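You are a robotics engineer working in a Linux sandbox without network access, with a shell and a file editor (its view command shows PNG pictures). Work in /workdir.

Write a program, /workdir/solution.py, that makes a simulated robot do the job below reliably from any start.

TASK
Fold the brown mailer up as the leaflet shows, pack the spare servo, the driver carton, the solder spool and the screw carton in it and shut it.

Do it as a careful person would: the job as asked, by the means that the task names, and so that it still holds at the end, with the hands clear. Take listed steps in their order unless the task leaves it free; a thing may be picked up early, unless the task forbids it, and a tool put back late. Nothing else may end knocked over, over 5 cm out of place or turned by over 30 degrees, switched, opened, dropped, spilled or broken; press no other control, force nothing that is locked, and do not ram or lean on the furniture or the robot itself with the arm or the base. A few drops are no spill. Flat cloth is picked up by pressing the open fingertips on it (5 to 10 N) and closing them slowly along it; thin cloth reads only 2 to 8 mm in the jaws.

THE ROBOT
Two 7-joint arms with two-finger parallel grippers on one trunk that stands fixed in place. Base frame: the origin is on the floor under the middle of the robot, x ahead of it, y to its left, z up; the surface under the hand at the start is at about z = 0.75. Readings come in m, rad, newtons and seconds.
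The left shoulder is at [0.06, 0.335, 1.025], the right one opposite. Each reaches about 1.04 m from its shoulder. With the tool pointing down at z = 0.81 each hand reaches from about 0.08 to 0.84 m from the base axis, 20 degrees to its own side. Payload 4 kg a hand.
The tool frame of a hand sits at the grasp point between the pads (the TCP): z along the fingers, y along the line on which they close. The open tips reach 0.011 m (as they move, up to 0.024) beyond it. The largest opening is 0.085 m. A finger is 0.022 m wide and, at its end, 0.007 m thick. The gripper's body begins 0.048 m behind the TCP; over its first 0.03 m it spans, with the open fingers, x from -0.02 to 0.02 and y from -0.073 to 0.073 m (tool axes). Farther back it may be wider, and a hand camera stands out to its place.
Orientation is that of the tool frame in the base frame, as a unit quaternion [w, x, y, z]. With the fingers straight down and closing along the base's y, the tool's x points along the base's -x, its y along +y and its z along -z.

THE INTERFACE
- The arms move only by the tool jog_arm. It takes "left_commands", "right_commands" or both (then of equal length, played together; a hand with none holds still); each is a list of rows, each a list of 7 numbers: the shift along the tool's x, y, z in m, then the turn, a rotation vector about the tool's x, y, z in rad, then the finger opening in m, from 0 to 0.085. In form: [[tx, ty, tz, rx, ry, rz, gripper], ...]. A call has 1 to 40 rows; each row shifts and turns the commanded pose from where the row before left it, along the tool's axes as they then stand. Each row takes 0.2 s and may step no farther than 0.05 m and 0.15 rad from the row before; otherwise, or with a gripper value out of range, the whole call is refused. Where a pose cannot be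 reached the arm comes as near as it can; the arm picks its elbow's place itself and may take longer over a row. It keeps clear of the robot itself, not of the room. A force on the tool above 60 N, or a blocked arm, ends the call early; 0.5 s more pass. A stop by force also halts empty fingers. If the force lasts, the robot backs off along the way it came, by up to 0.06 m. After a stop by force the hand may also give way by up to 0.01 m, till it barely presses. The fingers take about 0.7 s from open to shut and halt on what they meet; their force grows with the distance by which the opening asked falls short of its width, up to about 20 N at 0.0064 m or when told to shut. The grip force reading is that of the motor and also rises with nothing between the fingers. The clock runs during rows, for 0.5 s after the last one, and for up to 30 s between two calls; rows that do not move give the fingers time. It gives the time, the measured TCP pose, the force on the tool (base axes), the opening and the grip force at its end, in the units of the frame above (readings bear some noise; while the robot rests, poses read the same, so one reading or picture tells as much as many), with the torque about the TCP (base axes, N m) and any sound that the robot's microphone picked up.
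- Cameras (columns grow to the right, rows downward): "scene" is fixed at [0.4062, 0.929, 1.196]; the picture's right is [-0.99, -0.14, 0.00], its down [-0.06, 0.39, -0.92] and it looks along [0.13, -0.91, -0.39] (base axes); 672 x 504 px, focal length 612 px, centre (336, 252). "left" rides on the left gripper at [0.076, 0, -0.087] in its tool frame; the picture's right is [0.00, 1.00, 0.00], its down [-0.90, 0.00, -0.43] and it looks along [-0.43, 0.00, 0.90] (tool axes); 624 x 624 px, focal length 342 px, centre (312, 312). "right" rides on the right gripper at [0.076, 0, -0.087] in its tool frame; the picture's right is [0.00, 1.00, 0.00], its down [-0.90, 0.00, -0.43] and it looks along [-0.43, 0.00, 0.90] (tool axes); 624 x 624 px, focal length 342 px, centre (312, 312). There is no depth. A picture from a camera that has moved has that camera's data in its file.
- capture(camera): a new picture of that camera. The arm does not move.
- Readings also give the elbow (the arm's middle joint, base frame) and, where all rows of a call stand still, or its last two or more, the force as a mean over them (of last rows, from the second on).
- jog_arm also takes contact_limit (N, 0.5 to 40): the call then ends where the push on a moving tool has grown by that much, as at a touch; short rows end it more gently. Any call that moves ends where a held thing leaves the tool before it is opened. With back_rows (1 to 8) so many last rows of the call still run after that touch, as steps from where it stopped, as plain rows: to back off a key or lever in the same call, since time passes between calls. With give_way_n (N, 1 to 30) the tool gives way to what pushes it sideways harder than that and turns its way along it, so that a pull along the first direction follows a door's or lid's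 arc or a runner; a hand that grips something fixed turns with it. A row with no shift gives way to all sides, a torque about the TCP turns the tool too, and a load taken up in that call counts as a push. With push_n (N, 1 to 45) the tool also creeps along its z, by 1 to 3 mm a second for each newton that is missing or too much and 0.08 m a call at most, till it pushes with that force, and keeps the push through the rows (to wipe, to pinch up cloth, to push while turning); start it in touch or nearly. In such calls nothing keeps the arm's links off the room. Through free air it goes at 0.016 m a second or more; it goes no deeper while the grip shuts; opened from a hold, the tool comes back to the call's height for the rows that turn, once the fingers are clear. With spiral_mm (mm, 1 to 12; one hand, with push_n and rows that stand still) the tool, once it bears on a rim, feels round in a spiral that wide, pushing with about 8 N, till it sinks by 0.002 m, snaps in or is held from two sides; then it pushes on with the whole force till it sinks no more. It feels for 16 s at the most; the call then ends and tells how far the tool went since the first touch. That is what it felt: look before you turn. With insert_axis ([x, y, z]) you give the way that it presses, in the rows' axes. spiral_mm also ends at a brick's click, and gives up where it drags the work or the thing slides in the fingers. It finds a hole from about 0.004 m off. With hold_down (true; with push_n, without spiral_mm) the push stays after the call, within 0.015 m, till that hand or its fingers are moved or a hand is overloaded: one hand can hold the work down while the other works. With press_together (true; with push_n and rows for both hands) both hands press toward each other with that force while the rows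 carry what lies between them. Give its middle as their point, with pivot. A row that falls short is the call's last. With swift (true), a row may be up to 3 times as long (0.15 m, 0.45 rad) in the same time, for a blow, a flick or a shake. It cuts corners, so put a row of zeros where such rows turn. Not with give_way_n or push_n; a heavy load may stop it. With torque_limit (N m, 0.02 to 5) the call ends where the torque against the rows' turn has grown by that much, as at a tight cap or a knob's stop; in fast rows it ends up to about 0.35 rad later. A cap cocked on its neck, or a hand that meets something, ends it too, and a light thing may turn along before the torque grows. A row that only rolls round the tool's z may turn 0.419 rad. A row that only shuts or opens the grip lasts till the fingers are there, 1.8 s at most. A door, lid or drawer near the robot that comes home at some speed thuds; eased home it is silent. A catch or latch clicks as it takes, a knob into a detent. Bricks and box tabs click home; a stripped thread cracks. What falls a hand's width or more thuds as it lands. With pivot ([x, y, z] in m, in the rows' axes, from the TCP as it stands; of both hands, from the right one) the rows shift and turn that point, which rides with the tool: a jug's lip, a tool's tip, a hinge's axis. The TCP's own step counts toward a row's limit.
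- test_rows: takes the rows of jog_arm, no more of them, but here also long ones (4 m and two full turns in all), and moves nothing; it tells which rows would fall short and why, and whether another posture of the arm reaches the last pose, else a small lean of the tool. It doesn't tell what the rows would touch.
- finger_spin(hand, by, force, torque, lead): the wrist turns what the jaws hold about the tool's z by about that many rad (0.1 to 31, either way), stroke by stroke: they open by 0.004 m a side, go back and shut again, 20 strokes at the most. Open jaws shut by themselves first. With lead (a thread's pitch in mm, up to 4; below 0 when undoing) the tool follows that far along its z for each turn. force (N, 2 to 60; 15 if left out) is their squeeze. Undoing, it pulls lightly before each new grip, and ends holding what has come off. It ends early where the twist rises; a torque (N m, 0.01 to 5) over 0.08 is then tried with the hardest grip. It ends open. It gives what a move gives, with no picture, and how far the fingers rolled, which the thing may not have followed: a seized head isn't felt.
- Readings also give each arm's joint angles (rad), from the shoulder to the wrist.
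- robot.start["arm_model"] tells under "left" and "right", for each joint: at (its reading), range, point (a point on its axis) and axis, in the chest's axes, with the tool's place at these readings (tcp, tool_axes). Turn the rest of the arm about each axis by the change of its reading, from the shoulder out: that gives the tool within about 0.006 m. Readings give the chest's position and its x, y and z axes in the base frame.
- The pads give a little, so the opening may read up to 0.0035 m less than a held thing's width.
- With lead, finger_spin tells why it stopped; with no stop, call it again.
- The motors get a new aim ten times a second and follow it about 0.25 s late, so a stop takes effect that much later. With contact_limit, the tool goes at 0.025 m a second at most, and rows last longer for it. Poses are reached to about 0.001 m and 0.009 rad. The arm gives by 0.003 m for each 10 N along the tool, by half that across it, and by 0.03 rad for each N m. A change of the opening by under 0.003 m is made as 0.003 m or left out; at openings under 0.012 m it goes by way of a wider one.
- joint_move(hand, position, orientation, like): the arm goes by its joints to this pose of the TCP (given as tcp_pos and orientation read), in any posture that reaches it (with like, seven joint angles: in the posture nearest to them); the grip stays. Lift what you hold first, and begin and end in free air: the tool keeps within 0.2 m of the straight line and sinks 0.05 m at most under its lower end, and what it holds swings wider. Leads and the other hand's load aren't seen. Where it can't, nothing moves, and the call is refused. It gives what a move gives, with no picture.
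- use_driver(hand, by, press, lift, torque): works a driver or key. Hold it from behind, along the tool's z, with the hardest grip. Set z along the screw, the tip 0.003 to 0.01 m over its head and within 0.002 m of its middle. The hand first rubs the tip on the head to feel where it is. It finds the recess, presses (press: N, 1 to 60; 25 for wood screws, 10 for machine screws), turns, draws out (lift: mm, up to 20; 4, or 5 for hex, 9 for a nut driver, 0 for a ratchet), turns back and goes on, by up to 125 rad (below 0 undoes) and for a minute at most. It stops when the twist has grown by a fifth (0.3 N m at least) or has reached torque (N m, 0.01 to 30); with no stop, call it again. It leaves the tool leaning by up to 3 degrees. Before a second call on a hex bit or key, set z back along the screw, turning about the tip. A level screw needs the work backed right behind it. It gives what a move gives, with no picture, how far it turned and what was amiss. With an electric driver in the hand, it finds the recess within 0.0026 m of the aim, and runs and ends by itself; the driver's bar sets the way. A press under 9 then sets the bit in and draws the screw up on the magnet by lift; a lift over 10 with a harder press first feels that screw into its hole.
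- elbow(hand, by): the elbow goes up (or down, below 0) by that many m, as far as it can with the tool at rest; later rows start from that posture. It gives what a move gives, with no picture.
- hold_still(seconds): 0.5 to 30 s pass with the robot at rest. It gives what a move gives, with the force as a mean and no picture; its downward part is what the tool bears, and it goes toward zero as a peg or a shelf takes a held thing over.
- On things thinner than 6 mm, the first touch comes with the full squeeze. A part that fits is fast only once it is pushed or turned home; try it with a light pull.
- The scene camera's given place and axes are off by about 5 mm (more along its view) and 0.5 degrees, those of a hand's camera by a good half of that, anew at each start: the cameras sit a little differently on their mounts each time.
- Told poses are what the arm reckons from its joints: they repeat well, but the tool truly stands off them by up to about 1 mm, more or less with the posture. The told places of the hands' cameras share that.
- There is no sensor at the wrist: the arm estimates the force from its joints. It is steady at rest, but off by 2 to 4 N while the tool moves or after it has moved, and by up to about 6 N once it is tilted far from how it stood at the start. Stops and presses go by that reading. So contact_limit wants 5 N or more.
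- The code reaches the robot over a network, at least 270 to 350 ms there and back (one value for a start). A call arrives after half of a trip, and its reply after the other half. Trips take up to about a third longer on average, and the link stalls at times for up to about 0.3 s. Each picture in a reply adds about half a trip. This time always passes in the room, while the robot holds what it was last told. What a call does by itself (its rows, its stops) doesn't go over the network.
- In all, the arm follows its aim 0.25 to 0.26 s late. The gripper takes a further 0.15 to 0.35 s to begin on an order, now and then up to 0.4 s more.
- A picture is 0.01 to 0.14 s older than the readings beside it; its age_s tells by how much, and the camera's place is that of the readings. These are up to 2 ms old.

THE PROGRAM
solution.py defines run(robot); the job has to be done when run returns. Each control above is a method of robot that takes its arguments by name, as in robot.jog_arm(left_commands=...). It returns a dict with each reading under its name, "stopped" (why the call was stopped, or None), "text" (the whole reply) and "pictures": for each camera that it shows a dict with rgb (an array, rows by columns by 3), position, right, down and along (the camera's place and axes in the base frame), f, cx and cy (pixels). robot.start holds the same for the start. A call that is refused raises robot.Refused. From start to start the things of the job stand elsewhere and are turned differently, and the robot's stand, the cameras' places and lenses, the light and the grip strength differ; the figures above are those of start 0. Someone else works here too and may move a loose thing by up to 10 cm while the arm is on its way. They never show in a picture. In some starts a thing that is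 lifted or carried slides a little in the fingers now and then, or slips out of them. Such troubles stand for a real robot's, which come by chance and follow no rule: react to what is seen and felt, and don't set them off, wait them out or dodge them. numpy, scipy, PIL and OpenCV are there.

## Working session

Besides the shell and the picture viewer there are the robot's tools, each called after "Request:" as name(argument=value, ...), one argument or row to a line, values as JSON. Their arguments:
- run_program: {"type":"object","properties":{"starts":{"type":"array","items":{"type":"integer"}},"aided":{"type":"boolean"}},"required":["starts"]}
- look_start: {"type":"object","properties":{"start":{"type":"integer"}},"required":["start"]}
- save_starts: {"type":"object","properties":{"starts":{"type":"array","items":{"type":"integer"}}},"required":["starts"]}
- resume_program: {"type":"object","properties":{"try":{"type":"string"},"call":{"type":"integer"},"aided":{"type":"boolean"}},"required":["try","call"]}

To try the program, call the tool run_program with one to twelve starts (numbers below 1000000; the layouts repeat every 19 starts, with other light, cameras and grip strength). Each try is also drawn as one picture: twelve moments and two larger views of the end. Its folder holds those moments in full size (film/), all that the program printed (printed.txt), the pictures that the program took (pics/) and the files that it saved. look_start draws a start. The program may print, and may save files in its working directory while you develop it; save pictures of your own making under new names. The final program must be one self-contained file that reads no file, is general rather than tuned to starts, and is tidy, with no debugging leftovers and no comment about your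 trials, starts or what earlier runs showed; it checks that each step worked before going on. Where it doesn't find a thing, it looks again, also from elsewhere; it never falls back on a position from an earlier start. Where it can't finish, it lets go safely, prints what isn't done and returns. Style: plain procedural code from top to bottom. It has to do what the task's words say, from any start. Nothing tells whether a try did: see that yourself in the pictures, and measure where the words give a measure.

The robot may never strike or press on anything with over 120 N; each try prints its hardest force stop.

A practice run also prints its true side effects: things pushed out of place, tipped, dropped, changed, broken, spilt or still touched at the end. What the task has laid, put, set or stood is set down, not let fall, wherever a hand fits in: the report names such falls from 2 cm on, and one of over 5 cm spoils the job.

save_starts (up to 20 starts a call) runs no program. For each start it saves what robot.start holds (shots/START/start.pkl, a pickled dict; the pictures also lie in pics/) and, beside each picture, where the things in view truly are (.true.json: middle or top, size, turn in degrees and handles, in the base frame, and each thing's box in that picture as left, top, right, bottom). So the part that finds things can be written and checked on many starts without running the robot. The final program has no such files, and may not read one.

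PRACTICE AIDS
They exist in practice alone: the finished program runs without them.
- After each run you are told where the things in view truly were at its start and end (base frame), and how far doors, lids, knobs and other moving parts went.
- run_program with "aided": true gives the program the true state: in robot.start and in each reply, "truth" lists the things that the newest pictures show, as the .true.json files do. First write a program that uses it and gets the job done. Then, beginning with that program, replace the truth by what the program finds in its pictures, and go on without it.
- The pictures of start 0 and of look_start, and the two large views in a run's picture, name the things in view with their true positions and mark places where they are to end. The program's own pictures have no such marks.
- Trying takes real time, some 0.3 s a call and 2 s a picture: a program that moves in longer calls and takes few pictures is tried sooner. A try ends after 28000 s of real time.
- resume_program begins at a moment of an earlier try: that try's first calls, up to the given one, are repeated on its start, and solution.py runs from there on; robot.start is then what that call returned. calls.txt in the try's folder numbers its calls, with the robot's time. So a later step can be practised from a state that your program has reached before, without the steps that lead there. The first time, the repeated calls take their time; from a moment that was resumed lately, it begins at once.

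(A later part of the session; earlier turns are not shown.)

View /workdir/v/a.png

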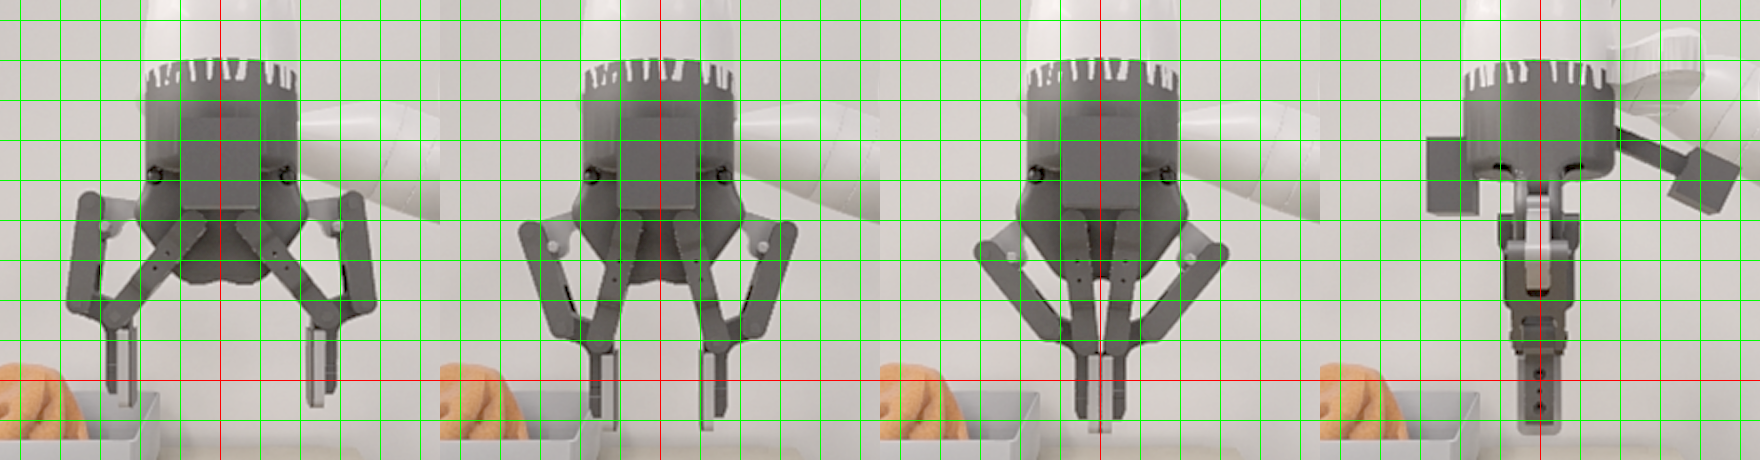

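```bash
cd /workdir; cat > lib1.py <<'E'
import numpy as np, cv2, pickle
from scipy.spatial.transform import Rotation as Rot
np.set_printoptions(suppress=True,precision=1,linewidth=200)
S={}
UP=np.array([0,0,1.])
def quatR(q): return Rot.from_quat([q[1],q[2],q[3],q[0]]).as_matrix()
def Rquat(R):
    q=Rot.from_matrix(R).as_quat(); return [float(q[3]),float(q[0]),float(q[1]),float(q[2])]
def rot(axis,deg): 
    a=np.asarray(axis,float); return Rot.from_rotvec(a/np.linalg.norm(a)*np.radians(deg)).as_matrix()
def frame(z,x):
    z=np.asarray(z,float);z=z/np.linalg.norm(z);x=np.asarray(x,float);x=x-z*(x@z);x/=np.linalg.norm(x)
    return np.column_stack([x,np.cross(z,x),z])
DOWN=frame([0,0,-1],[-1,0,0])
def reach(g): return np.sqrt(57.5**2-(g/2-5.5)**2)-33.4
def init(robot):
    S['robot']=robot; S['r']=robot.start
    for h in ('left','right'):
        S[h]=(*meas(h),min(85,max(0,1000*robot.start[h+'_grip_width'])))
    S['o']=np.zeros(3);S['B']=np.eye(3)
def meas(h):
    return 1000*np.array(S['r'][h+'_tcp_pos']),quatR(S['r'][h+'_orientation'])
def setbox(x,y,yaw,z=750):
    S['o']=np.array([x,y,z],float);S['B']=rot(UP,yaw)
def P(tip,x=(0,-1,0),z=(0,0,-1),g=0):
    "pose from fingertip centre in box frame; x = camera side"
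    R=S['B']@frame(z,x)
    return (S['o']+S['B']@np.asarray(tip,float)-R[:,2]*reach(g),R,g)
def tipnow(h):
    p,R=meas(h); return S['B'].T@(p+R[:,2]*reach(1000*S['r'][h+'_grip_width'])-S['o'])
def force(h): return S['B'].T@np.array(S['r'][h+'_ft_force'])
def between(a,b,t):
    return (a[0]+(b[0]-a[0])*t,a[1]@Rot.from_rotvec(Rot.from_matrix(a[1].T@b[1]).as_rotvec()*t).as_matrix(),a[2]+(b[2]-a[2])*t)
def move(left=None,right=None,step=35,turn=0.13,settle=0,**kw):
    paths={h:([w] if isinstance(w,tuple) else list(w)) for h,w in (('left',left),('right',right)) if w is not None}
    m=max(len(w) for w in paths.values())
    seq={h:[S[h]] for h in paths}
    for i in range(m):
        tg={h:w[min(i,len(w)-1)] for h,w in paths.items()}
        n=1
        for h in paths:
            a=seq[h][-1];b=tg[h]
            n=max(n,int(np.ceil(np.linalg.norm(b[0]-a[0])/step-1e-6)),int(np.ceil(Rot.from_matrix(a[1].T@b[1]).magnitude()/turn-1e-6)))
        for h in paths:
            a=seq[h][-1]
            seq[h]+=[between(a,tg[h],(k+1)/n) for k in range(n)]
    for h in paths: seq[h]+=[seq[h][-1]]*settle
    N=len(next(iter(seq.values())))-1
    for k in range(0,N,40):
        cmd={}
        for h in paths:
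            q=seq[h][k:k+41]
            cmd[h+'_commands']=[[*map(float,a[1].T@(b[0]-a[0])/1000),*map(float,Rot.from_matrix(a[1].T@b[1]).as_rotvec()),float(np.clip(b[2]/1000,0,0.085))] for a,b in zip(q,q[1:])]
        r=S['r']=S['robot'].jog_arm(**cmd,**kw)
        for h in paths: S[h]=seq[h][min(k+40,N)]
        extra=[l for l in r['text'].split('\n') if not l.startswith(('left_','right_','chest','time','left joints','right joints','hardest','stops so'))]
        if extra and not(r['stopped'] and 'as much as was asked' in r['stopped'] and len(extra)==1): print('   !!',' | '.join(extra)[:400])
        if r['stopped']:
            for h in paths: S[h]=(*meas(h),S[h][2])
            return r['stopped']
    return None
def shifted(h,d,g=None):
    p,R,g0=S[h]; return (p+S['B']@np.asarray(d,float),R,g0 if g is None else g)
SHORT=lambda n:''.join(w[0] for w in n.split()[2:]).upper() if n.split()[-1] not in('lid',) else 'LID'
def tr(tag='',cams=('scene',)):
    T={}
    for c in cams:
        r=S['robot'].capture(camera=c)
        for t in r.get('truth',[]): T[t['name']]=t
    m=T.get('brown mailer')
    s=''
    if m: s=f"box {S['B'].T@(1000*np.array(m['centre'])-S['o'])} yaw {m['yaw']} tilt {m['tilt']}"
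    print(tag,s,' '.join(f"{SHORT(n)}={t['now']:.0f}" for n,t in sorted(T.items()) if 'now' in t and abs(t['now'])>0.4))
    return T
def st(tag=''):
    print(tag,*[f"{h[0]}: {tipnow(h)} F{force(h)} g{1000*S['r'][h+'_grip_width']:.1f} ey{S['r'][h+'_elbow'][1]:.2f}" for h in ('left','right')])
def truthbox(T=None):
    if T is None: T={t['name']:t for t in S['robot'].start['truth']}
    m=T['brown mailer']; setbox(1000*m['centre'][0],1000*m['centre'][1],m['yaw'])
E
cat > e.py <<'E'
def run(robot):
    init(robot); truthbox()
    move(left=P([-220,0,100],x=(-1,0,0)),right=P([40,0,100],x=(0,-1,0)))
    move(right=P([40,0,15]))
    move(right=P([40,0,-5]),step=4,contact_limit=6); st('touch')
    move(right=shifted('right',[0,0,-6]),settle=2); st('hold')
    X=(-1,0,0)
    move(left=P([-225,0,10],x=X))
    move(left=P([-225,0,-5],x=X),step=3,contact_limit=5); st('table')
    z=tipnow('left')[2]+0.7
    move(left=P([-225,0,z],x=X),settle=2); st()
    for u in (-219,-218,-217,-216,-215,-214):
        move(left=P([u,0,z],x=X),settle=2); st(u)
    L=131-1
    for a in (2,5,10,20,30):
        move(left=P([-83-L*np.cos(np.radians(a))-1,0,z+L*np.sin(np.radians(a))],x=X),step=3,settle=2); st(a); tr(a)
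    move(left=P([-260,0,80],x=X)); tr('off')
E
cat lib1.py e.py > solution.py
```

```text
(no output)
```

Request:
run_program(
  starts=[16],
  aided=true,
)

```text
start 16: the program ran to its end; ended at 37 s after 25 calls; force stops 0; side effects: none; picture: runs/004_start16/film.png
truly, at the start (base frame, m): brown mailer middle [0.416, 0.099, 0.751], turned -96.0 degrees; spare servo middle [0.446, -0.197, 0.766], turned -89.0 degrees; brown mailer inside top [0.42, 0.099, 0.753], turned -96.0 degrees; driver carton middle [0.447, -0.281, 0.764], turned -89.0 degrees; solder spool middle [0.356, -0.198, 0.765], turned -89.0 degrees; screw carton middle [0.357, -0.282, 0.764], turned -89.0 degrees; brown mailer back wall middle [0.499, 0.091, 0.751], turned to -0.0 degrees (shut 90.0, open 0.0); picking board middle [0.401, -0.24, 0.753], turned -89.0 degrees; brown mailer left outer wall middle [0.427, 0.211, 0.751], turned to -0.0 degrees (shut 90.0, open 0.0); brown mailer left back ear middle [0.508, 0.194, 0.751], turned to 0.0 degrees (shut 90.0, open 0.0); brown mailer front wall middle [0.334, 0.108, 0.751], turned to 0.0 degrees (shut 90.0, open 0.0); brown mailer right back ear middle [0.487, -0.012, 0.751], turned to 0.0 degrees (shut 90.0, open 0.0); brown mailer right outer wall middle [0.405, -0.013, 0.751], turned to -0.0 degrees (shut 90.0, open 0.0); brown mailer left wall top middle [0.431, 0.243, 0.751], turned to 0.0 degrees (shut 90.0, open 0.0); brown mailer lid middle [0.58, 0.083, 0.751], turned to -0.0 degrees (shut 90.0, open 0.0); brown mailer left front ear middle [0.345, 0.21, 0.751], turned to -0.0 degrees (shut 90.0, open 0.0)
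truly, at the end (base frame, m): brown mailer middle [0.416, 0.099, 0.751], turned -96.0 degrees; spare servo middle [0.446, -0.197, 0.766], turned -89.0 degrees; brown mailer inside top [0.42, 0.099, 0.753], turned -96.0 degrees; solder spool middle [0.356, -0.198, 0.765], turned -89.0 degrees; brown mailer right outer wall middle [0.405, -0.013, 0.751], turned to -0.0 degrees (shut 90.0, open 0.0); brown mailer right wall top middle [0.402, -0.045, 0.751], turned to 0.0 degrees (shut 90.0, open 0.0); brown mailer right back ear middle [0.487, -0.012, 0.751], turned to 0.0 degrees (shut 90.0, open 0.0); brown mailer right inner wall middle [0.398, -0.077, 0.751], turned to 0.0 degrees (shut 90.0, open 0.0); brown mailer right front ear middle [0.324, 0.004, 0.751], turned to -0.0 degrees (shut 90.0, open 0.0); brown mailer back wall middle [0.499, 0.091, 0.751], turned to -0.0 degrees (shut 90.0, open 0.0); brown mailer front wall middle [0.334, 0.108, 0.751], turned to 0.0 degrees (shut 90.0, open 0.0); brown mailer left inner wall middle [0.434, 0.275, 0.751], turned to 0.0 degrees (shut 90.0, open 0.0); brown mailer left wall top middle [0.431, 0.243, 0.751], turned to 0.0 degrees (shut 90.0, open 0.0); brown mailer right lid wing middle [0.571, -0.01, 0.751], turned to 0.0 degrees (shut 90.0, open 0.0); brown mailer left outer wall middle [0.427, 0.211, 0.751], turned to -0.0 degrees (shut 90.0, open 0.0); brown mailer lid middle [0.58, 0.083, 0.751], turned to -0.0 degrees (shut 90.0, open 0.0)
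truly, parts that move: brown mailer back wall turns from 90 (shut) to 0 (open) degrees: -0 at the start, -0 to -0 on the way, -0 at the end; brown mailer left outer wall turns from 90 (shut) to 0 (open) degrees: -0 at the start, -0 to -0 on the way, -0 at the end; brown mailer left back ear turns from 90 (shut) to 0 (open) degrees: 0 at the start, 0 to 0 on the way, 0 at the end; brown mailer front wall turns from 90 (shut) to 0 (open) degrees: 0 at the start, 0 to 0 on the way, 0 at the end; brown mailer right back ear turns from 90 (shut) to 0 (open) degrees: 0 at the start, 0 to 0 on the way, 0 at the end; brown mailer right outer wall turns from 90 (shut) to 0 (open) degrees: -0 at the start, -0 to -0 on the way, -0 at the end; brown mailer left wall top turns from 90 (shut) to 0 (open) degrees: 0 at the start, 0 to 0 on the way, 0 at the end; brown mailer lid turns from 90 (shut) to 0 (open) degrees: -0 at the start, -0 to -0 on the way, -0 at the end
   !! left hand out of reach, approached as far as the arm can: row 11 (row 11: joint 6, 7 at its end (1 is at the shoulder); short by 0.005 m and 0.035 rad)
touch l: [-184.     4.8  129.3] F[0.9 0.1 0.4] g13.5 ey0.56 r: [91.5 13.6 21.5] F[ 1.3  0.8 -0.5] g0.0 ey-0.26
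hold l: [-184.     4.8  129.3] F[ 0.9 -0.   0.4] g13.5 ey0.56 r: [91.4 13.3 15.6] F[ 1.8  1.  -1.4] g0.0 ey-0.26
   !! left hand out of reach, approached as far as the arm can: row 4 (row 4: joint 6, 7 at its end (1 is at the shoulder); short by 0.004 m and 0.017 rad)
table l: [-190.3    1.3   31.9] F[-0.1 -0.5  2.2] g0.0 ey0.56 r: [91.3 13.4 15.7] F[ 1.3  0.7 -0.7] g0.0 ey-0.26
 l: [-189.5    1.6   69.2] F[ 1.2 -0.2  0. ] g0.0 ey0.57 r: [91.3 13.4 15.7] F[ 1.2  0.8 -0.6] g0.0 ey-0.26
-219 l: [-183.6    3.7   69.3] F[ 0.1 -0.6  0.5] g0.0 ey0.57 r: [91.4 13.4 15.7] F[ 1.4  0.8 -0.9] g0.0 ey-0.26
-218 l: [-183.7    3.7   69.1] F[-0.  -0.5  0.4] g0.0 ey0.57 r: [91.4 13.4 15.7] F[ 1.4  0.7 -1. ] g0.0 ey-0.26
-217 l: [-182.3    4.3   69. ] F[-0.7 -0.1  0.8] g0.0 ey0.57 r: [91.4 13.4 15.7] F[ 1.3  0.8 -0.9] g0.0 ey-0.26
-216 l: [-180.8    4.8   69. ] F[-0.2 -0.  -0.2] g0.0 ey0.57 r: [91.3 13.4 15.7] F[ 1.3  0.8 -0.9] g0.0 ey-0.26
-215 l: [-180.     4.4   69.3] F[-0.5 -0.6  0. ] g0.0 ey0.56 r: [91.3 13.4 15.7] F[ 1.3  0.7 -1. ] g0.0 ey-0.26
-214 l: [-179.1    5.    69.1] F[-0.  -0.5  0.3] g0.0 ey0.57 r: [91.3 13.4 15.7] F[ 1.3  0.7 -0.9] g0.0 ey-0.26
2 l: [-178.9    4.5   73.6] F[ 0.3 -0.6 -0.1] g0.0 ey0.57 r: [91.3 13.4 15.7] F[ 1.2  0.7 -1. ] g0.0 ey-0.26
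2 box [0. 0. 1.] yaw -96.0 tilt 0 
5 l: [-179.     4.6   81. ] F[0.1 0.2 0.4] g0.0 ey0.56 r: [91.3 13.4 15.7] F[ 1.3  0.8 -0.9] g0.0 ey-0.26
5 box [0. 0. 1.] yaw -96.0 tilt 0 
10 l: [-177.3    5.6   91.9] F[ 0.3 -1.4 -0.3] g0.0 ey0.56 r: [91.3 13.4 15.7] F[ 1.3  0.8 -0.9] g0.0 ey-0.26
10 box [0. 0. 1.] yaw -96.0 tilt 0 
20 l: [-172.     7.2  113.6] F[-0.   0.3 -1.6] g0.0 ey0.56 r: [91.4 13.4 15.7] F[ 1.3  0.7 -1. ] g0.0 ey-0.26
20 box [0. 0. 1.] yaw -96.0 tilt 0 
30 l: [-162.9   10.5  134.2] F[ 0.1 -0.6  0.7] g0.0 ey0.55 r: [91.3 13.4 15.7] F[ 1.2  0.8 -0.9] g0.0 ey-0.26
30 box [0. 0. 1.] yaw -96.0 tilt 0 
   !! left hand out of reach, approached as far as the arm can: row 2 (row 2: joint 6, 7 at its end (1 is at the shoulder); short by 0.023 m and 0.0 rad)
off box [0. 0. 1.] yaw -96.0 tilt 0
```

```bash
cd /workdir; python3 - <<'E'
s=open('lib1.py').read()
s=s.replace("""        if r['stopped']:
""","""        if r['stopped'] or 'out of reach' in r['text']:
""").replace("return r['stopped']\n","return r['stopped'] or 'reach'\n")
open('lib1.py','w').write(s)
E
cat > e.py <<'E'
def run(robot):
    init(robot); truthbox()
    X=(1,0,0)
    move(left=P([-220,0,100],x=X),right=P([70,0,100],x=(0,-1,0)))
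    move(right=P([70,0,15]))
    move(right=P([70,0,-5]),step=4,contact_limit=6); st('touch')
    move(right=shifted('right',[0,0,-6]),settle=2); st('hold')
    move(left=P([-225,0,10],x=X))
    move(left=P([-225,0,-5],x=X),step=3,contact_limit=5); st('table')
    z=tipnow('left')[2]+0.7
    move(left=P([-225,0,z],x=X),settle=2); st()
    for u in (-219,-218,-217,-216,-215,-214):
        move(left=P([u,0,z],x=X),settle=2); st(u)
    L=123
    for a in (2,5,10,20,30):
        move(left=P([-83-L*np.cos(np.radians(a))-8,0,z+L*np.sin(np.radians(a))],x=X),step=3,settle=2); st(a); tr(a)
    move(left=P([-260,0,80],x=X)); tr('off')
E
cat lib1.py e.py > solution.py
```

```text
(no output)
```

Request:
run_program(
  starts=[16],
  aided=true,
)

```text
start 16: the program ran to its end; ended at 37 s after 25 calls; force stops 0; side effects: spares box is still touched; picture: runs/005_start16/film.png
truly, at the start (base frame, m): brown mailer middle [0.416, 0.099, 0.751], turned -96.0 degrees; spare servo middle [0.446, -0.197, 0.766], turned -89.0 degrees; brown mailer inside top [0.42, 0.099, 0.753], turned -96.0 degrees; driver carton middle [0.447, -0.281, 0.764], turned -89.0 degrees; solder spool middle [0.356, -0.198, 0.765], turned -89.0 degrees; screw carton middle [0.357, -0.282, 0.764], turned -89.0 degrees; brown mailer back wall middle [0.499, 0.091, 0.751], turned to -0.0 degrees (shut 90.0, open 0.0); picking board middle [0.401, -0.24, 0.753], turned -89.0 degrees; brown mailer left outer wall middle [0.427, 0.211, 0.751], turned to -0.0 degrees (shut 90.0, open 0.0); brown mailer left back ear middle [0.508, 0.194, 0.751], turned to 0.0 degrees (shut 90.0, open 0.0); brown mailer front wall middle [0.334, 0.108, 0.751], turned to 0.0 degrees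 (shut 90.0, open 0.0); brown mailer right back ear middle [0.487, -0.012, 0.751], turned to 0.0 degrees (shut 90.0, open 0.0); brown mailer right outer wall middle [0.405, -0.013, 0.751], turned to -0.0 degrees (shut 90.0, open 0.0); brown mailer left wall top middle [0.431, 0.243, 0.751], turned to 0.0 degrees (shut 90.0, open 0.0); brown mailer lid middle [0.58, 0.083, 0.751], turned to -0.0 degrees (shut 90.0, open 0.0); brown mailer left front ear middle [0.345, 0.21, 0.751], turned to -0.0 degrees (shut 90.0, open 0.0)
truly, at the end (base frame, m): brown mailer middle [0.416, 0.098, 0.751], turned -96.0 degrees; spare servo middle [0.446, -0.197, 0.766], turned -89.0 degrees; brown mailer inside top [0.42, 0.098, 0.753], turned -96.0 degrees; driver carton middle [0.447, -0.281, 0.764], turned -89.0 degrees; solder spool middle [0.356, -0.198, 0.765], turned -89.0 degrees; screw carton middle [0.357, -0.282, 0.764], turned -89.0 degrees; brown mailer right outer wall middle [0.405, -0.014, 0.752], turned to 0.0 degrees (shut 90.0, open 0.0); brown mailer right wall top middle [0.402, -0.046, 0.752], turned to -0.0 degrees (shut 90.0, open 0.0); brown mailer right front ear middle [0.325, 0.004, 0.752], turned to 0.0 degrees (shut 90.0, open 0.0); brown mailer right back ear middle [0.487, -0.013, 0.752], turned to 0.0 degrees (shut 90.0, open 0.0); brown mailer right inner wall middle [0.398, -0.077, 0.752], turned to -0.0 degrees (shut 90.0, open 0.0); brown mailer front wall middle [0.334, 0.107, 0.752], turned to 0.0 degrees (shut 90.0, open 0.0); brown mailer back wall middle [0.499, 0.09, 0.751], turned to 0.0 degrees (shut 90.0, open 0.0); brown mailer left inner wall middle [0.434, 0.274, 0.753], turned to -0.0 degrees (shut 90.0, open 0.0); brown mailer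 left wall top middle [0.431, 0.242, 0.752], turned to 0.1 degrees (shut 90.0, open 0.0); brown mailer right lid wing middle [0.571, -0.011, 0.751], turned to 0.0 degrees (shut 90.0, open 0.0)
truly, parts that move: brown mailer back wall turns from 90 (shut) to 0 (open) degrees: -0 at the start, -0 to -0 on the way, 0 at the end; brown mailer left outer wall turns from 90 (shut) to 0 (open) degrees: -0 at the start, -0 to 0.9 on the way, 0.8 at the end; brown mailer left back ear turns from 90 (shut) to 0 (open) degrees: 0 at the start, 0 to 0 on the way, 0 at the end; brown mailer front wall turns from 90 (shut) to 0 (open) degrees: 0 at the start, 0 to 0 on the way, 0 at the end; brown mailer right back ear turns from 90 (shut) to 0 (open) degrees: 0 at the start, 0 to 0 on the way, 0 at the end; brown mailer right outer wall turns from 90 (shut) to 0 (open) degrees: -0 at the start, -0 to -0 on the way, 0 at the end; brown mailer left wall top turns from 90 (shut) to 0 (open) degrees: 0 at the start, 0 to 0.1 on the way, 0.1 at the end; brown mailer lid turns from 90 (shut) to 0 (open) degrees: -0 at the start, -0 to -0 on the way, -0 at the end
touch l: [-220.2    0.3  100.4] F[ 2.1 -0.5  0.1] g0.0 ey0.37 r: [70.6  0.3  3. ] F[0.8 0.6 0.8] g0.0 ey-0.24
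hold l: [-220.1    0.2  100.5] F[ 2.1 -0.5  0.1] g0.0 ey0.37 r: [70.6  0.4  2.8] F[ 3.7 -1.2 11.5] g0.0 ey-0.24
table l: [-225.3    0.5    0.3] F[ 0.2 -0.1  1.6] g0.0 ey0.37 r: [70.5  0.2  3. ] F[ 1.2 -0.7  0.9] g0.0 ey-0.24
 l: [-225.3    0.5    0.3] F[ 0.2 -0.5  1.3] g0.0 ey0.37 r: [70.5  0.2  3. ] F[ 1.1 -0.7  0.7] g0.0 ey-0.24
-219 l: [-219.5    0.1    0.5] F[ 0.8 -0.8  0.2] g0.0 ey0.36 r: [70.6  0.4  3. ] F[ 1.2 -0.6  0.3] g0.0 ey-0.24
-218 l: [-219.5   -0.     0.4] F[ 0.9 -0.8  0.2] g0.0 ey0.36 r: [70.5  0.4  3. ] F[ 1.2 -0.4  0.3] g0.0 ey-0.24
-217 l: [-217.6   -0.2    0.3] F[ 0.5 -0.1 -0.8] g0.0 ey0.36 r: [70.5  0.4  3. ] F[ 1.  -0.4  0.3] g0.0 ey-0.24
-216 l: [-216.6    0.5    0.6] F[-0.4 -0.1 -0.8] g0.0 ey0.36 r: [70.5  0.4  3. ] F[ 1.  -0.3  0.2] g0.0 ey-0.24
-215 l: [-215.6   -0.1    0.6] F[-0.1  0.5 -1.2] g0.0 ey0.36 r: [70.6  0.3  3. ] F[ 1.2 -0.3  0. ] g0.0 ey-0.24
-214 l: [-214.6    0.4    0.4] F[-0.6  0.  -0.6] g0.0 ey0.36 r: [70.5  0.3  3. ] F[ 1.  -0.4 -0.1] g0.0 ey-0.24
2 l: [-214.5    0.3    5. ] F[-0.6 -1.2 -0.8] g0.0 ey0.36 r: [70.6  0.3  3. ] F[ 0.8 -0.4 -0.1] g0.0 ey-0.24
2 box [1.  0.1 1. ] yaw -96.0 tilt 0 LOW=1
5 l: [-214.4   -0.3   10.9] F[ 0.6 -1.   0.7] g0.0 ey0.36 r: [70.6  0.3  3. ] F[ 1.  -0.4  0. ] g0.0 ey-0.24
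5 box [1.  0.1 1. ] yaw -96.0 tilt 0 LOW=1
10 l: [-213.     0.3   21.5] F[0.9 0.2 0.7] g0.0 ey0.36 r: [70.5  0.3  3. ] F[ 0.9 -0.3  0. ] g0.0 ey-0.24
10 box [1.  0.1 1. ] yaw -96.0 tilt 0 LOW=1
20 l: [-207.2   -0.1   42.6] F[-0.2  0.5 -0.8] g0.0 ey0.36 r: [70.6  0.3  3. ] F[ 1.2 -0.6  0. ] g0.0 ey-0.24
20 box [1.  0.1 1. ] yaw -96.0 tilt 0 LOW=1
30 l: [-198.3   -0.1   61.8] F[ 1.   0.1 -0.8] g0.0 ey0.36 r: [70.6  0.3  3. ] F[ 0.9 -0.4  0. ] g0.0 ey-0.24
30 box [1.  0.1 1. ] yaw -96.0 tilt 0 LOW=1
off box [1.  0.1 1. ] yaw -96.0 tilt 0
```

```bash
cd /workdir; cat >> lib1.py <<'E'
def hold(h,n=15):
    r=S['r']=S['robot'].jog_arm(**{h+'_commands':[[0,0,0,0,0,0,S[h][2]/1000]]*3},push_n=n,hold_down=True)
    p,R=meas(h); S[h]=(p+R[:,2]*n/2.5,S[h][1],S[h][2])
    return r
E
cat > e.py <<'E'
def run(robot):
    init(robot); truthbox()
    X=(1,0,0)
    move(left=P([-220,0,100],x=X),right=P([70,0,100],x=(0,-1,0)))
    move(right=P([70,0,6]))
    r=hold('right',20); print(r['text'][-300:]); st('hold')
    z=0.5
    move(left=P([-225,0,10],x=X)); st()
    move(left=P([-225,0,z],x=X),settle=2); st()
    for u in (-218,-216,-215,-214,-213):
        move(left=P([u,0,z],x=X),settle=2); st(u)
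    L=123
    for a in (2,5,10,20,30):
        move(left=P([-83-L*np.cos(np.radians(a))-7,0,z+L*np.sin(np.radians(a))],x=X),step=3,settle=2); st(a); tr(a)
    move(left=P([-260,0,80],x=X)); tr('off')
E
cat lib1.py e.py > solution.py
```

```text
(no output)
```

Request:
run_program(
  starts=[16],
  aided=true,
)

```text
start 16: the program ran to its end; ended at 32 s after 22 calls; force stops 0; side effects: spares box is still touched; picture: runs/006_start16/film.png
truly, at the start (base frame, m): brown mailer middle [0.416, 0.099, 0.751], turned -96.0 degrees; spare servo middle [0.446, -0.197, 0.766], turned -89.0 degrees; brown mailer inside top [0.42, 0.099, 0.753], turned -96.0 degrees; driver carton middle [0.447, -0.281, 0.764], turned -89.0 degrees; solder spool middle [0.356, -0.198, 0.765], turned -89.0 degrees; screw carton middle [0.357, -0.282, 0.764], turned -89.0 degrees; brown mailer back wall middle [0.499, 0.091, 0.751], turned to -0.0 degrees (shut 90.0, open 0.0); picking board middle [0.401, -0.24, 0.753], turned -89.0 degrees; brown mailer left outer wall middle [0.427, 0.211, 0.751], turned to -0.0 degrees (shut 90.0, open 0.0); brown mailer left back ear middle [0.508, 0.194, 0.751], turned to 0.0 degrees (shut 90.0, open 0.0); brown mailer front wall middle [0.334, 0.108, 0.751], turned to 0.0 degrees (shut 90.0, open 0.0); brown mailer right back ear middle [0.487, -0.012, 0.751], turned to 0.0 degrees (shut 90.0, open 0.0); brown mailer right outer wall middle [0.405, -0.013, 0.751], turned to -0.0 degrees (shut 90.0, open 0.0); brown mailer left wall top middle [0.431, 0.243, 0.751], turned to 0.0 degrees (shut 90.0, open 0.0); brown mailer lid middle [0.58, 0.083, 0.751], turned to -0.0 degrees (shut 90.0, open 0.0); brown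 mailer left front ear middle [0.345, 0.21, 0.751], turned to -0.0 degrees (shut 90.0, open 0.0)
truly, at the end (base frame, m): brown mailer middle [0.417, 0.1, 0.751], turned -96.0 degrees; spare servo middle [0.446, -0.197, 0.766], turned -89.0 degrees; brown mailer inside top [0.421, 0.099, 0.753], turned -96.0 degrees; driver carton middle [0.447, -0.281, 0.764], turned -89.0 degrees; solder spool middle [0.356, -0.198, 0.765], turned -89.0 degrees; screw carton middle [0.357, -0.282, 0.764], turned -89.0 degrees; brown mailer right outer wall middle [0.405, -0.012, 0.752], turned to 0.1 degrees (shut 90.0, open 0.0); brown mailer right wall top middle [0.402, -0.044, 0.752], turned to -0.0 degrees (shut 90.0, open 0.0); brown mailer right front ear middle [0.325, 0.005, 0.752], turned to 0.0 degrees (shut 90.0, open 0.0); brown mailer right back ear middle [0.487, -0.012, 0.752], turned to 0.0 degrees (shut 90.0, open 0.0); brown mailer right inner wall middle [0.399, -0.076, 0.752], turned to -0.0 degrees (shut 90.0, open 0.0); brown mailer front wall middle [0.334, 0.108, 0.752], turned to 0.0 degrees (shut 90.0, open 0.0); brown mailer back wall middle [0.499, 0.091, 0.751], turned to 0.0 degrees (shut 90.0, open 0.0); brown mailer left inner wall middle [0.434, 0.275, 0.752], turned to 0.2 degrees (shut 90.0, open 0.0); brown mailer left wall top middle [0.431, 0.244, 0.752], turned to 0.0 degrees (shut 90.0, open 0.0); brown mailer right lid wing middle [0.571, -0.01, 0.752], turned to 0.0 degrees (shut 90.0, open 0.0)
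truly, parts that move: brown mailer back wall turns from 90 (shut) to 0 (open) degrees: -0 at the start, -0 to -0 on the way, 0 at the end; brown mailer left outer wall turns from 90 (shut) to 0 (open) degrees: -0 at the start, -0 to 10.9 on the way, 0.1 at the end; brown mailer left back ear turns from 90 (shut) to 0 (open) degrees: 0 at the start, 0 to 0 on the way, 0 at the end; brown mailer front wall turns from 90 (shut) to 0 (open) degrees: 0 at the start, 0 to 0 on the way, 0 at the end; brown mailer right back ear turns from 90 (shut) to 0 (open) degrees: 0 at the start, 0 to 0 on the way, 0 at the end; brown mailer right outer wall turns from 90 (shut) to 0 (open) degrees: -0 at the start, -0 to 0.1 on the way, 0.1 at the end; brown mailer left wall top turns from 90 (shut) to 0 (open) degrees: 0 at the start, 0 to 9.7 on the way, 0 at the end; brown mailer lid turns from 90 (shut) to 0 (open) degrees: -0 at the start, -0 to -0 on the way, -0 at the end
ce: 19.8
right_joint angles: [0.297, 1.0, -0.899, 1.63, 0.918, 0.986, 1.517]
right_elbow: [0.3979, -0.2348, 1.2561]
right joints allow a turn about the tool's z of: [6.109, -1.745]
chest position: [-0.0003, 0.0001, 1.0247]
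chest axes: [[1.0, 0.0, 0.0003], [0.0, 1.0, 0.0001], [-0.0003, -0.0001, 1.0]]
hold l: [-220.1   -0.3  100.3] F[ 1.7  0.3 -0.2] g0.0 ey0.37 r: [71.4  0.5  2.8] F[ 7.3 -2.7 18.7] g0.0 ey-0.23
 l: [-224.7   -0.2   10.3] F[-0.  -0.6 -0.2] g0.0 ey0.37 r: [71.3  0.5  2.8] F[ 8.1 -3.2 21.2] g0.0 ey-0.23
 l: [-225.     0.3    1.3] F[ 0.7 -0.8 -0.4] g0.0 ey0.37 r: [71.3  0.5  2.8] F[ 7.8 -2.8 20.8] g0.0 ey-0.23
-218 l: [-218.3   -0.1    1.4] F[-0.2 -0.3  0.4] g0.0 ey0.36 r: [71.2  0.6  2.8] F[ 7.7 -2.6 20.9] g0.0 ey-0.23
-216 l: [-216.3    0.2    0.7] F[-0.6 -0.7  0.4] g0.0 ey0.36 r: [71.2  0.6  2.8] F[ 7.6 -2.7 20.9] g0.0 ey-0.23
-215 l: [-215.8    0.2    1.1] F[-1.7 -1.6  0.5] g0.0 ey0.36 r: [71.2  0.6  2.8] F[ 7.6 -2.7 20.9] g0.0 ey-0.23
-214 l: [-215.8    0.2    1.3] F[-3.1 -1.6  0.5] g0.0 ey0.36 r: [71.1  0.7  2.8] F[ 7.5 -2.5 20.9] g0.0 ey-0.23
-213 l: [-215.8    0.3    1.5] F[-5.2 -1.3  0.3] g0.0 ey0.36 r: [71.1  0.7  2.8] F[ 7.6 -2.7 20.9] g0.0 ey-0.23
2 l: [-215.5    0.5    5.7] F[-5.  -0.9 -1. ] g0.0 ey0.36 r: [71.1  0.7  2.8] F[ 7.6 -2.6 20.8] g0.0 ey-0.23
2 box [0. 0. 1.] yaw -96.0 tilt 0 LIW=0 LOW=2 LWT=1
5 l: [-215.2    0.5   11.3] F[-4.2 -0.6 -1.4] g0.0 ey0.36 r: [71.1  0.8  2.8] F[ 7.7 -2.5 20.8] g0.0 ey-0.23
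5 box [0. 0. 1.] yaw -96.0 tilt 0 LIW=2 LOW=3 LWT=2
10 l: [-213.3    0.5   22.6] F[-3.8 -0.9  0.4] g0.0 ey0.36 r: [71.1  0.8  2.8] F[ 7.5 -2.6 20.8] g0.0 ey-0.23
10 box [0. 0. 1.] yaw -96.0 tilt 0 LIW=5 LOW=5 LWT=5
20 l: [-206.5    0.3   43.3] F[-1.8  0.2  0.5] g0.0 ey0.36 r: [71.1  0.9  2.8] F[ 7.4 -2.4 20.8] g0.0 ey-0.23
20 box [-1.  -0.1  1. ] yaw -96.0 tilt 0 LIW=9 LOW=11 LWT=10
30 l: [-196.6    0.    61.9] F[ 1.1 -1.5 -0.2] g0.0 ey0.36 r: [71.   0.9  2.8] F[ 7.2 -2.4 20.6] g0.0 ey-0.23
30 box [-1.1  0.9  1. ] yaw -96.0 tilt 0 
off box [-1.1  0.9  1. ] yaw -96.0 tilt 0
```

```bash
cd /workdir; cat > e.py <<'E'
def run(robot):
    init(robot); truthbox()
    X=(0,-1,0); U=-45
    move(left=P([U,-135,100],x=X),right=P([70,40,100],x=(0,-1,0)))
    move(right=P([70,40,6]))
    r=hold('right',20); st('hold')
    z=0.5
    move(left=P([U,-130,10],x=X))
    move(left=P([U,-130,z],x=X),settle=2); st()
    move(left=P([U,-120,z],x=X),step=3,settle=2); st()
    L=58
    move(left=[P([U,-54-L*np.cos(np.radians(a))-8,z+L*np.sin(np.radians(a))],x=X) for a in (5,10,15,20,25,30)],step=3,settle=2); st(); tr(30)
    move(left=P([U,-108,10],x=X),step=5,settle=2); st(); tr()
    for v in (-98,-80,-68,-61,-55,-45,-30):
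        move(left=P([U,v,15],x=X),step=4,settle=2); st(v); tr('  in')
        if v>-90:
            move(left=P([U,min(v-30,-105),15],x=X),step=6,settle=2); tr('  out')
    robot.hold_still(seconds=20); tr('later')
E
cat lib1.py e.py > solution.py
```

```text
(no output)
```

Request:
run_program(
  starts=[16],
  aided=true,
)

```text
start 16: the program ran to its end; ended at 88 s after 38 calls; force stops 0; side effects: spares box is still touched; picture: runs/007_start16/film.png
truly, at the start (base frame, m): brown mailer middle [0.416, 0.099, 0.751], turned -96.0 degrees; spare servo middle [0.446, -0.197, 0.766], turned -89.0 degrees; brown mailer inside top [0.42, 0.099, 0.753], turned -96.0 degrees; driver carton middle [0.447, -0.281, 0.764], turned -89.0 degrees; solder spool middle [0.356, -0.198, 0.765], turned -89.0 degrees; screw carton middle [0.357, -0.282, 0.764], turned -89.0 degrees; brown mailer back wall middle [0.499, 0.091, 0.751], turned to -0.0 degrees (shut 90.0, open 0.0); picking board middle [0.401, -0.24, 0.753], turned -89.0 degrees; brown mailer left outer wall middle [0.427, 0.211, 0.751], turned to -0.0 degrees (shut 90.0, open 0.0); brown mailer left back ear middle [0.508, 0.194, 0.751], turned to 0.0 degrees (shut 90.0, open 0.0); brown mailer front wall middle [0.334, 0.108, 0.751], turned to 0.0 degrees (shut 90.0, open 0.0); brown mailer right back ear middle [0.487, -0.012, 0.751], turned to 0.0 degrees (shut 90.0, open 0.0); brown mailer right outer wall middle [0.405, -0.013, 0.751], turned to -0.0 degrees (shut 90.0, open 0.0); brown mailer left wall top middle [0.431, 0.243, 0.751], turned to 0.0 degrees (shut 90.0, open 0.0); brown mailer lid middle [0.58, 0.083, 0.751], turned to -0.0 degrees (shut 90.0, open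 0.0); brown mailer left front ear middle [0.345, 0.21, 0.751], turned to -0.0 degrees (shut 90.0, open 0.0)
truly, at the end (base frame, m): brown mailer middle [0.418, 0.101, 0.751], turned -96.0 degrees; spare servo middle [0.446, -0.197, 0.766], turned -89.0 degrees; brown mailer inside top [0.422, 0.101, 0.753], turned -96.0 degrees; solder spool middle [0.356, -0.198, 0.765], turned -89.0 degrees; brown mailer right back ear middle [0.488, -0.011, 0.752], turned to 0.1 degrees (shut 90.0, open 0.0); brown mailer front wall middle [0.336, 0.11, 0.752], turned to 0.9 degrees (shut 90.0, open 0.0); brown mailer right outer wall middle [0.406, -0.011, 0.752], turned to 0.1 degrees (shut 90.0, open 0.0); brown mailer left front ear middle [0.349, 0.213, 0.752], turned to 0.0 degrees (shut 90.0, open 0.0); brown mailer back wall middle [0.501, 0.092, 0.751], turned to 0.0 degrees (shut 90.0, open 0.0); brown mailer right wall top middle [0.402, -0.043, 0.752], turned to -0.0 degrees (shut 90.0, open 0.0); brown mailer right inner wall middle [0.399, -0.074, 0.752], turned to -0.0 degrees (shut 90.0, open 0.0); brown mailer right front ear middle [0.326, 0.007, 0.752], turned to 0.0 degrees (shut 90.0, open 0.0); brown mailer right lid wing middle [0.572, -0.01, 0.752], turned to 0.0 degrees (shut 90.0, open 0.0); brown mailer left outer wall middle [0.431, 0.213, 0.752], turned to -0.0 degrees (shut 90.0, open 0.0); brown mailer lid middle [0.582, 0.083, 0.752], turned to -0.0 degrees (shut 90.0, open 0.0); brown mailer left wall top middle [0.434, 0.245, 0.752], turned to -0.0 degrees (shut 90.0, open 0.0)
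truly, parts that move: brown mailer back wall turns from 90 (shut) to 0 (open) degrees: -0 at the start, -0 to 0.1 on the way, 0 at the end; brown mailer left outer wall turns from 90 (shut) to 0 (open) degrees: -0 at the start, -0 to -0 on the way, -0 at the end; brown mailer left back ear turns from 90 (shut) to 0 (open) degrees: 0 at the start, 0 to 0 on the way, 0 at the end; brown mailer front wall turns from 90 (shut) to 0 (open) degrees: 0 at the start, 0 to 1 on the way, 0.9 at the end; brown mailer right back ear turns from 90 (shut) to 0 (open) degrees: 0 at the start, 0 to 0.1 on the way, 0.1 at the end; brown mailer right outer wall turns from 90 (shut) to 0 (open) degrees: -0 at the start, -0 to 0.1 on the way, 0.1 at the end; brown mailer left wall top turns from 90 (shut) to 0 (open) degrees: 0 at the start, 0 to 0 on the way, -0 at the end; brown mailer lid turns from 90 (shut) to 0 (open) degrees: -0 at the start, -0 to -0 on the way, -0 at the end
hold l: [ -44.5 -134.8  100.7] F[ 0.7 -0.1 -0.2] g0.0 ey0.33 r: [71.4 40.7  2.8] F[ 7.6 -2.5 19. ] g0.0 ey-0.25
 l: [ -45.3 -130.1    0.7] F[ 0.3 -0.4  1.2] g0.0 ey0.26 r: [71.3 40.8  2.8] F[ 7.8 -2.8 21. ] g0.0 ey-0.25
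 l: [ -46.3 -121.7    0.7] F[-0.7 -3.5  1.5] g0.0 ey0.27 r: [70.9 41.2  2.8] F[ 5.7 -2.1 20.6] g0.0 ey-0.25
 l: [ -44.9 -112.1   29.4] F[ 0.5 -0.7  0. ] g0.0 ey0.30 r: [70.6 41.4  2.7] F[ 5.1 -1.7 20.8] g0.0 ey-0.25
30 box [-1.2  1.9  1. ] yaw -97.0 tilt 0 FW=1
 l: [ -45.2 -107.5   10. ] F[ 0.2 -0.2  0.8] g0.0 ey0.28 r: [70.5 41.4  2.7] F[ 4.9 -1.5 20.6] g0.0 ey-0.25
 box [-1.2  1.9  1. ] yaw -96.0 tilt 0 FW=1
-98 l: [-44.7 -97.9  15. ] F[-0.3 -0.4 -0.1] g0.0 ey0.29 r: [70.4 41.5  2.7] F[ 4.7 -1.2 20.4] g0.0 ey-0.25
  in box [-1.2  1.9  1. ] yaw -96.0 tilt 0 FW=1
-80 l: [-45.  -80.2  14.8] F[ 0.2 -1.4  0.5] g0.0 ey0.29 r: [70.4 41.5  2.7] F[ 4.7 -1.2 20.4] g0.0 ey-0.25
  in box [-2.2  1.8  1. ] yaw -96.0 tilt 0 FW=1
  out box [-2.2  1.8  1. ] yaw -96.0 tilt 0 FW=1
-68 l: [-45.  -68.1  15.4] F[ 1.  -0.7 -0.3] g0.0 ey0.30 r: [70.1 41.7  2.7] F[ 4.2 -1.  20.2] g0.0 ey-0.25
  in box [-2.2  1.8  1. ] yaw -96.0 tilt 0 FW=1
  out box [-2.2  1.8  1. ] yaw -96.0 tilt 0 FW=1
-61 l: [-44.6 -60.9  14.6] F[-0.9 -1.5  0. ] g0.0 ey0.30 r: [70.  41.7  2.7] F[ 3.9 -1.  20.2] g0.0 ey-0.25
  in box [-2.2  1.8  1. ] yaw -96.0 tilt 0 FW=1
  out box [-2.2  1.8  1. ] yaw -96.0 tilt 0 FW=1
-55 l: [-45. -56.  15.] F[ 0.8 -0.4 -0.2] g0.0 ey0.30 r: [69.6 41.9  2.8] F[ 3.8 -0.8 20.2] g0.0 ey-0.25
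  in box [-2.2  1.8  1. ] yaw -96.0 tilt 0 FW=1
  out box [-2.2  1.8  1. ] yaw -96.0 tilt 0 FW=1
-45 l: [-45.1 -45.7  15.1] F[ 1.1 -1.8  0. ] g0.0 ey0.30 r: [69.5 42.   2.8] F[ 3.4 -0.6 20. ] g0.0 ey-0.25
  in box [-2.2  1.8  1. ] yaw -96.0 tilt 0 FW=1
  out box [-2.2  1.8  1. ] yaw -96.0 tilt 0 FW=1
-30 l: [-45.  -32.2  15. ] F[ 1.3 -1.1  0.7] g0.0 ey0.30 r: [69.3 42.1  2.8] F[ 3.5 -0.5 20. ] g0.0 ey-0.25
  in box [-2.2  1.8  1. ] yaw -96.0 tilt 0 FW=1
  out box [-2.2  1.8  1. ] yaw -96.0 tilt 0 FW=1
later box [-2.2  1.8  1. ] yaw -96.0 tilt 0 FW=1
```

```bash
cd /workdir; cat > e.py <<'E'
def run(robot):
    init(robot); truthbox()
    X=(0,-1,0); U=-45
    move(left=P([U,-135,100],x=X),right=P([70,30,100],x=(0,-1,0),g=0))
    move(right=P([70,30,6]))
    r=hold('right',30); st('hold')
    z=0.5
    move(left=P([U,-130,10],x=X))
    move(left=P([U,-130,z],x=X),settle=2); st()
    move(left=P([U,-118,z],x=X),step=3,settle=2); st()
    L=58
    for a in (3,6,10,15,20,30):
        move(left=P([U,-54-L*np.cos(np.radians(a))-6,z+L*np.sin(np.radians(a))],x=X),step=3); st(); tr(a)
    move(left=P([U,-108,10],x=X),step=5,settle=2); st(); tr()
    for v in (-98,-80,-68,-61,-55,-45,-30):
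        move(left=P([U,v,15],x=X),step=4,settle=2); st(v); tr('  in')
        if v>-90:
            move(left=P([U,min(v-30,-105),15],x=X),step=6,settle=2); tr('  out')
    robot.hold_still(seconds=20); tr('later')
E
cat lib1.py e.py > solution.py
```

```text
(no output)
```

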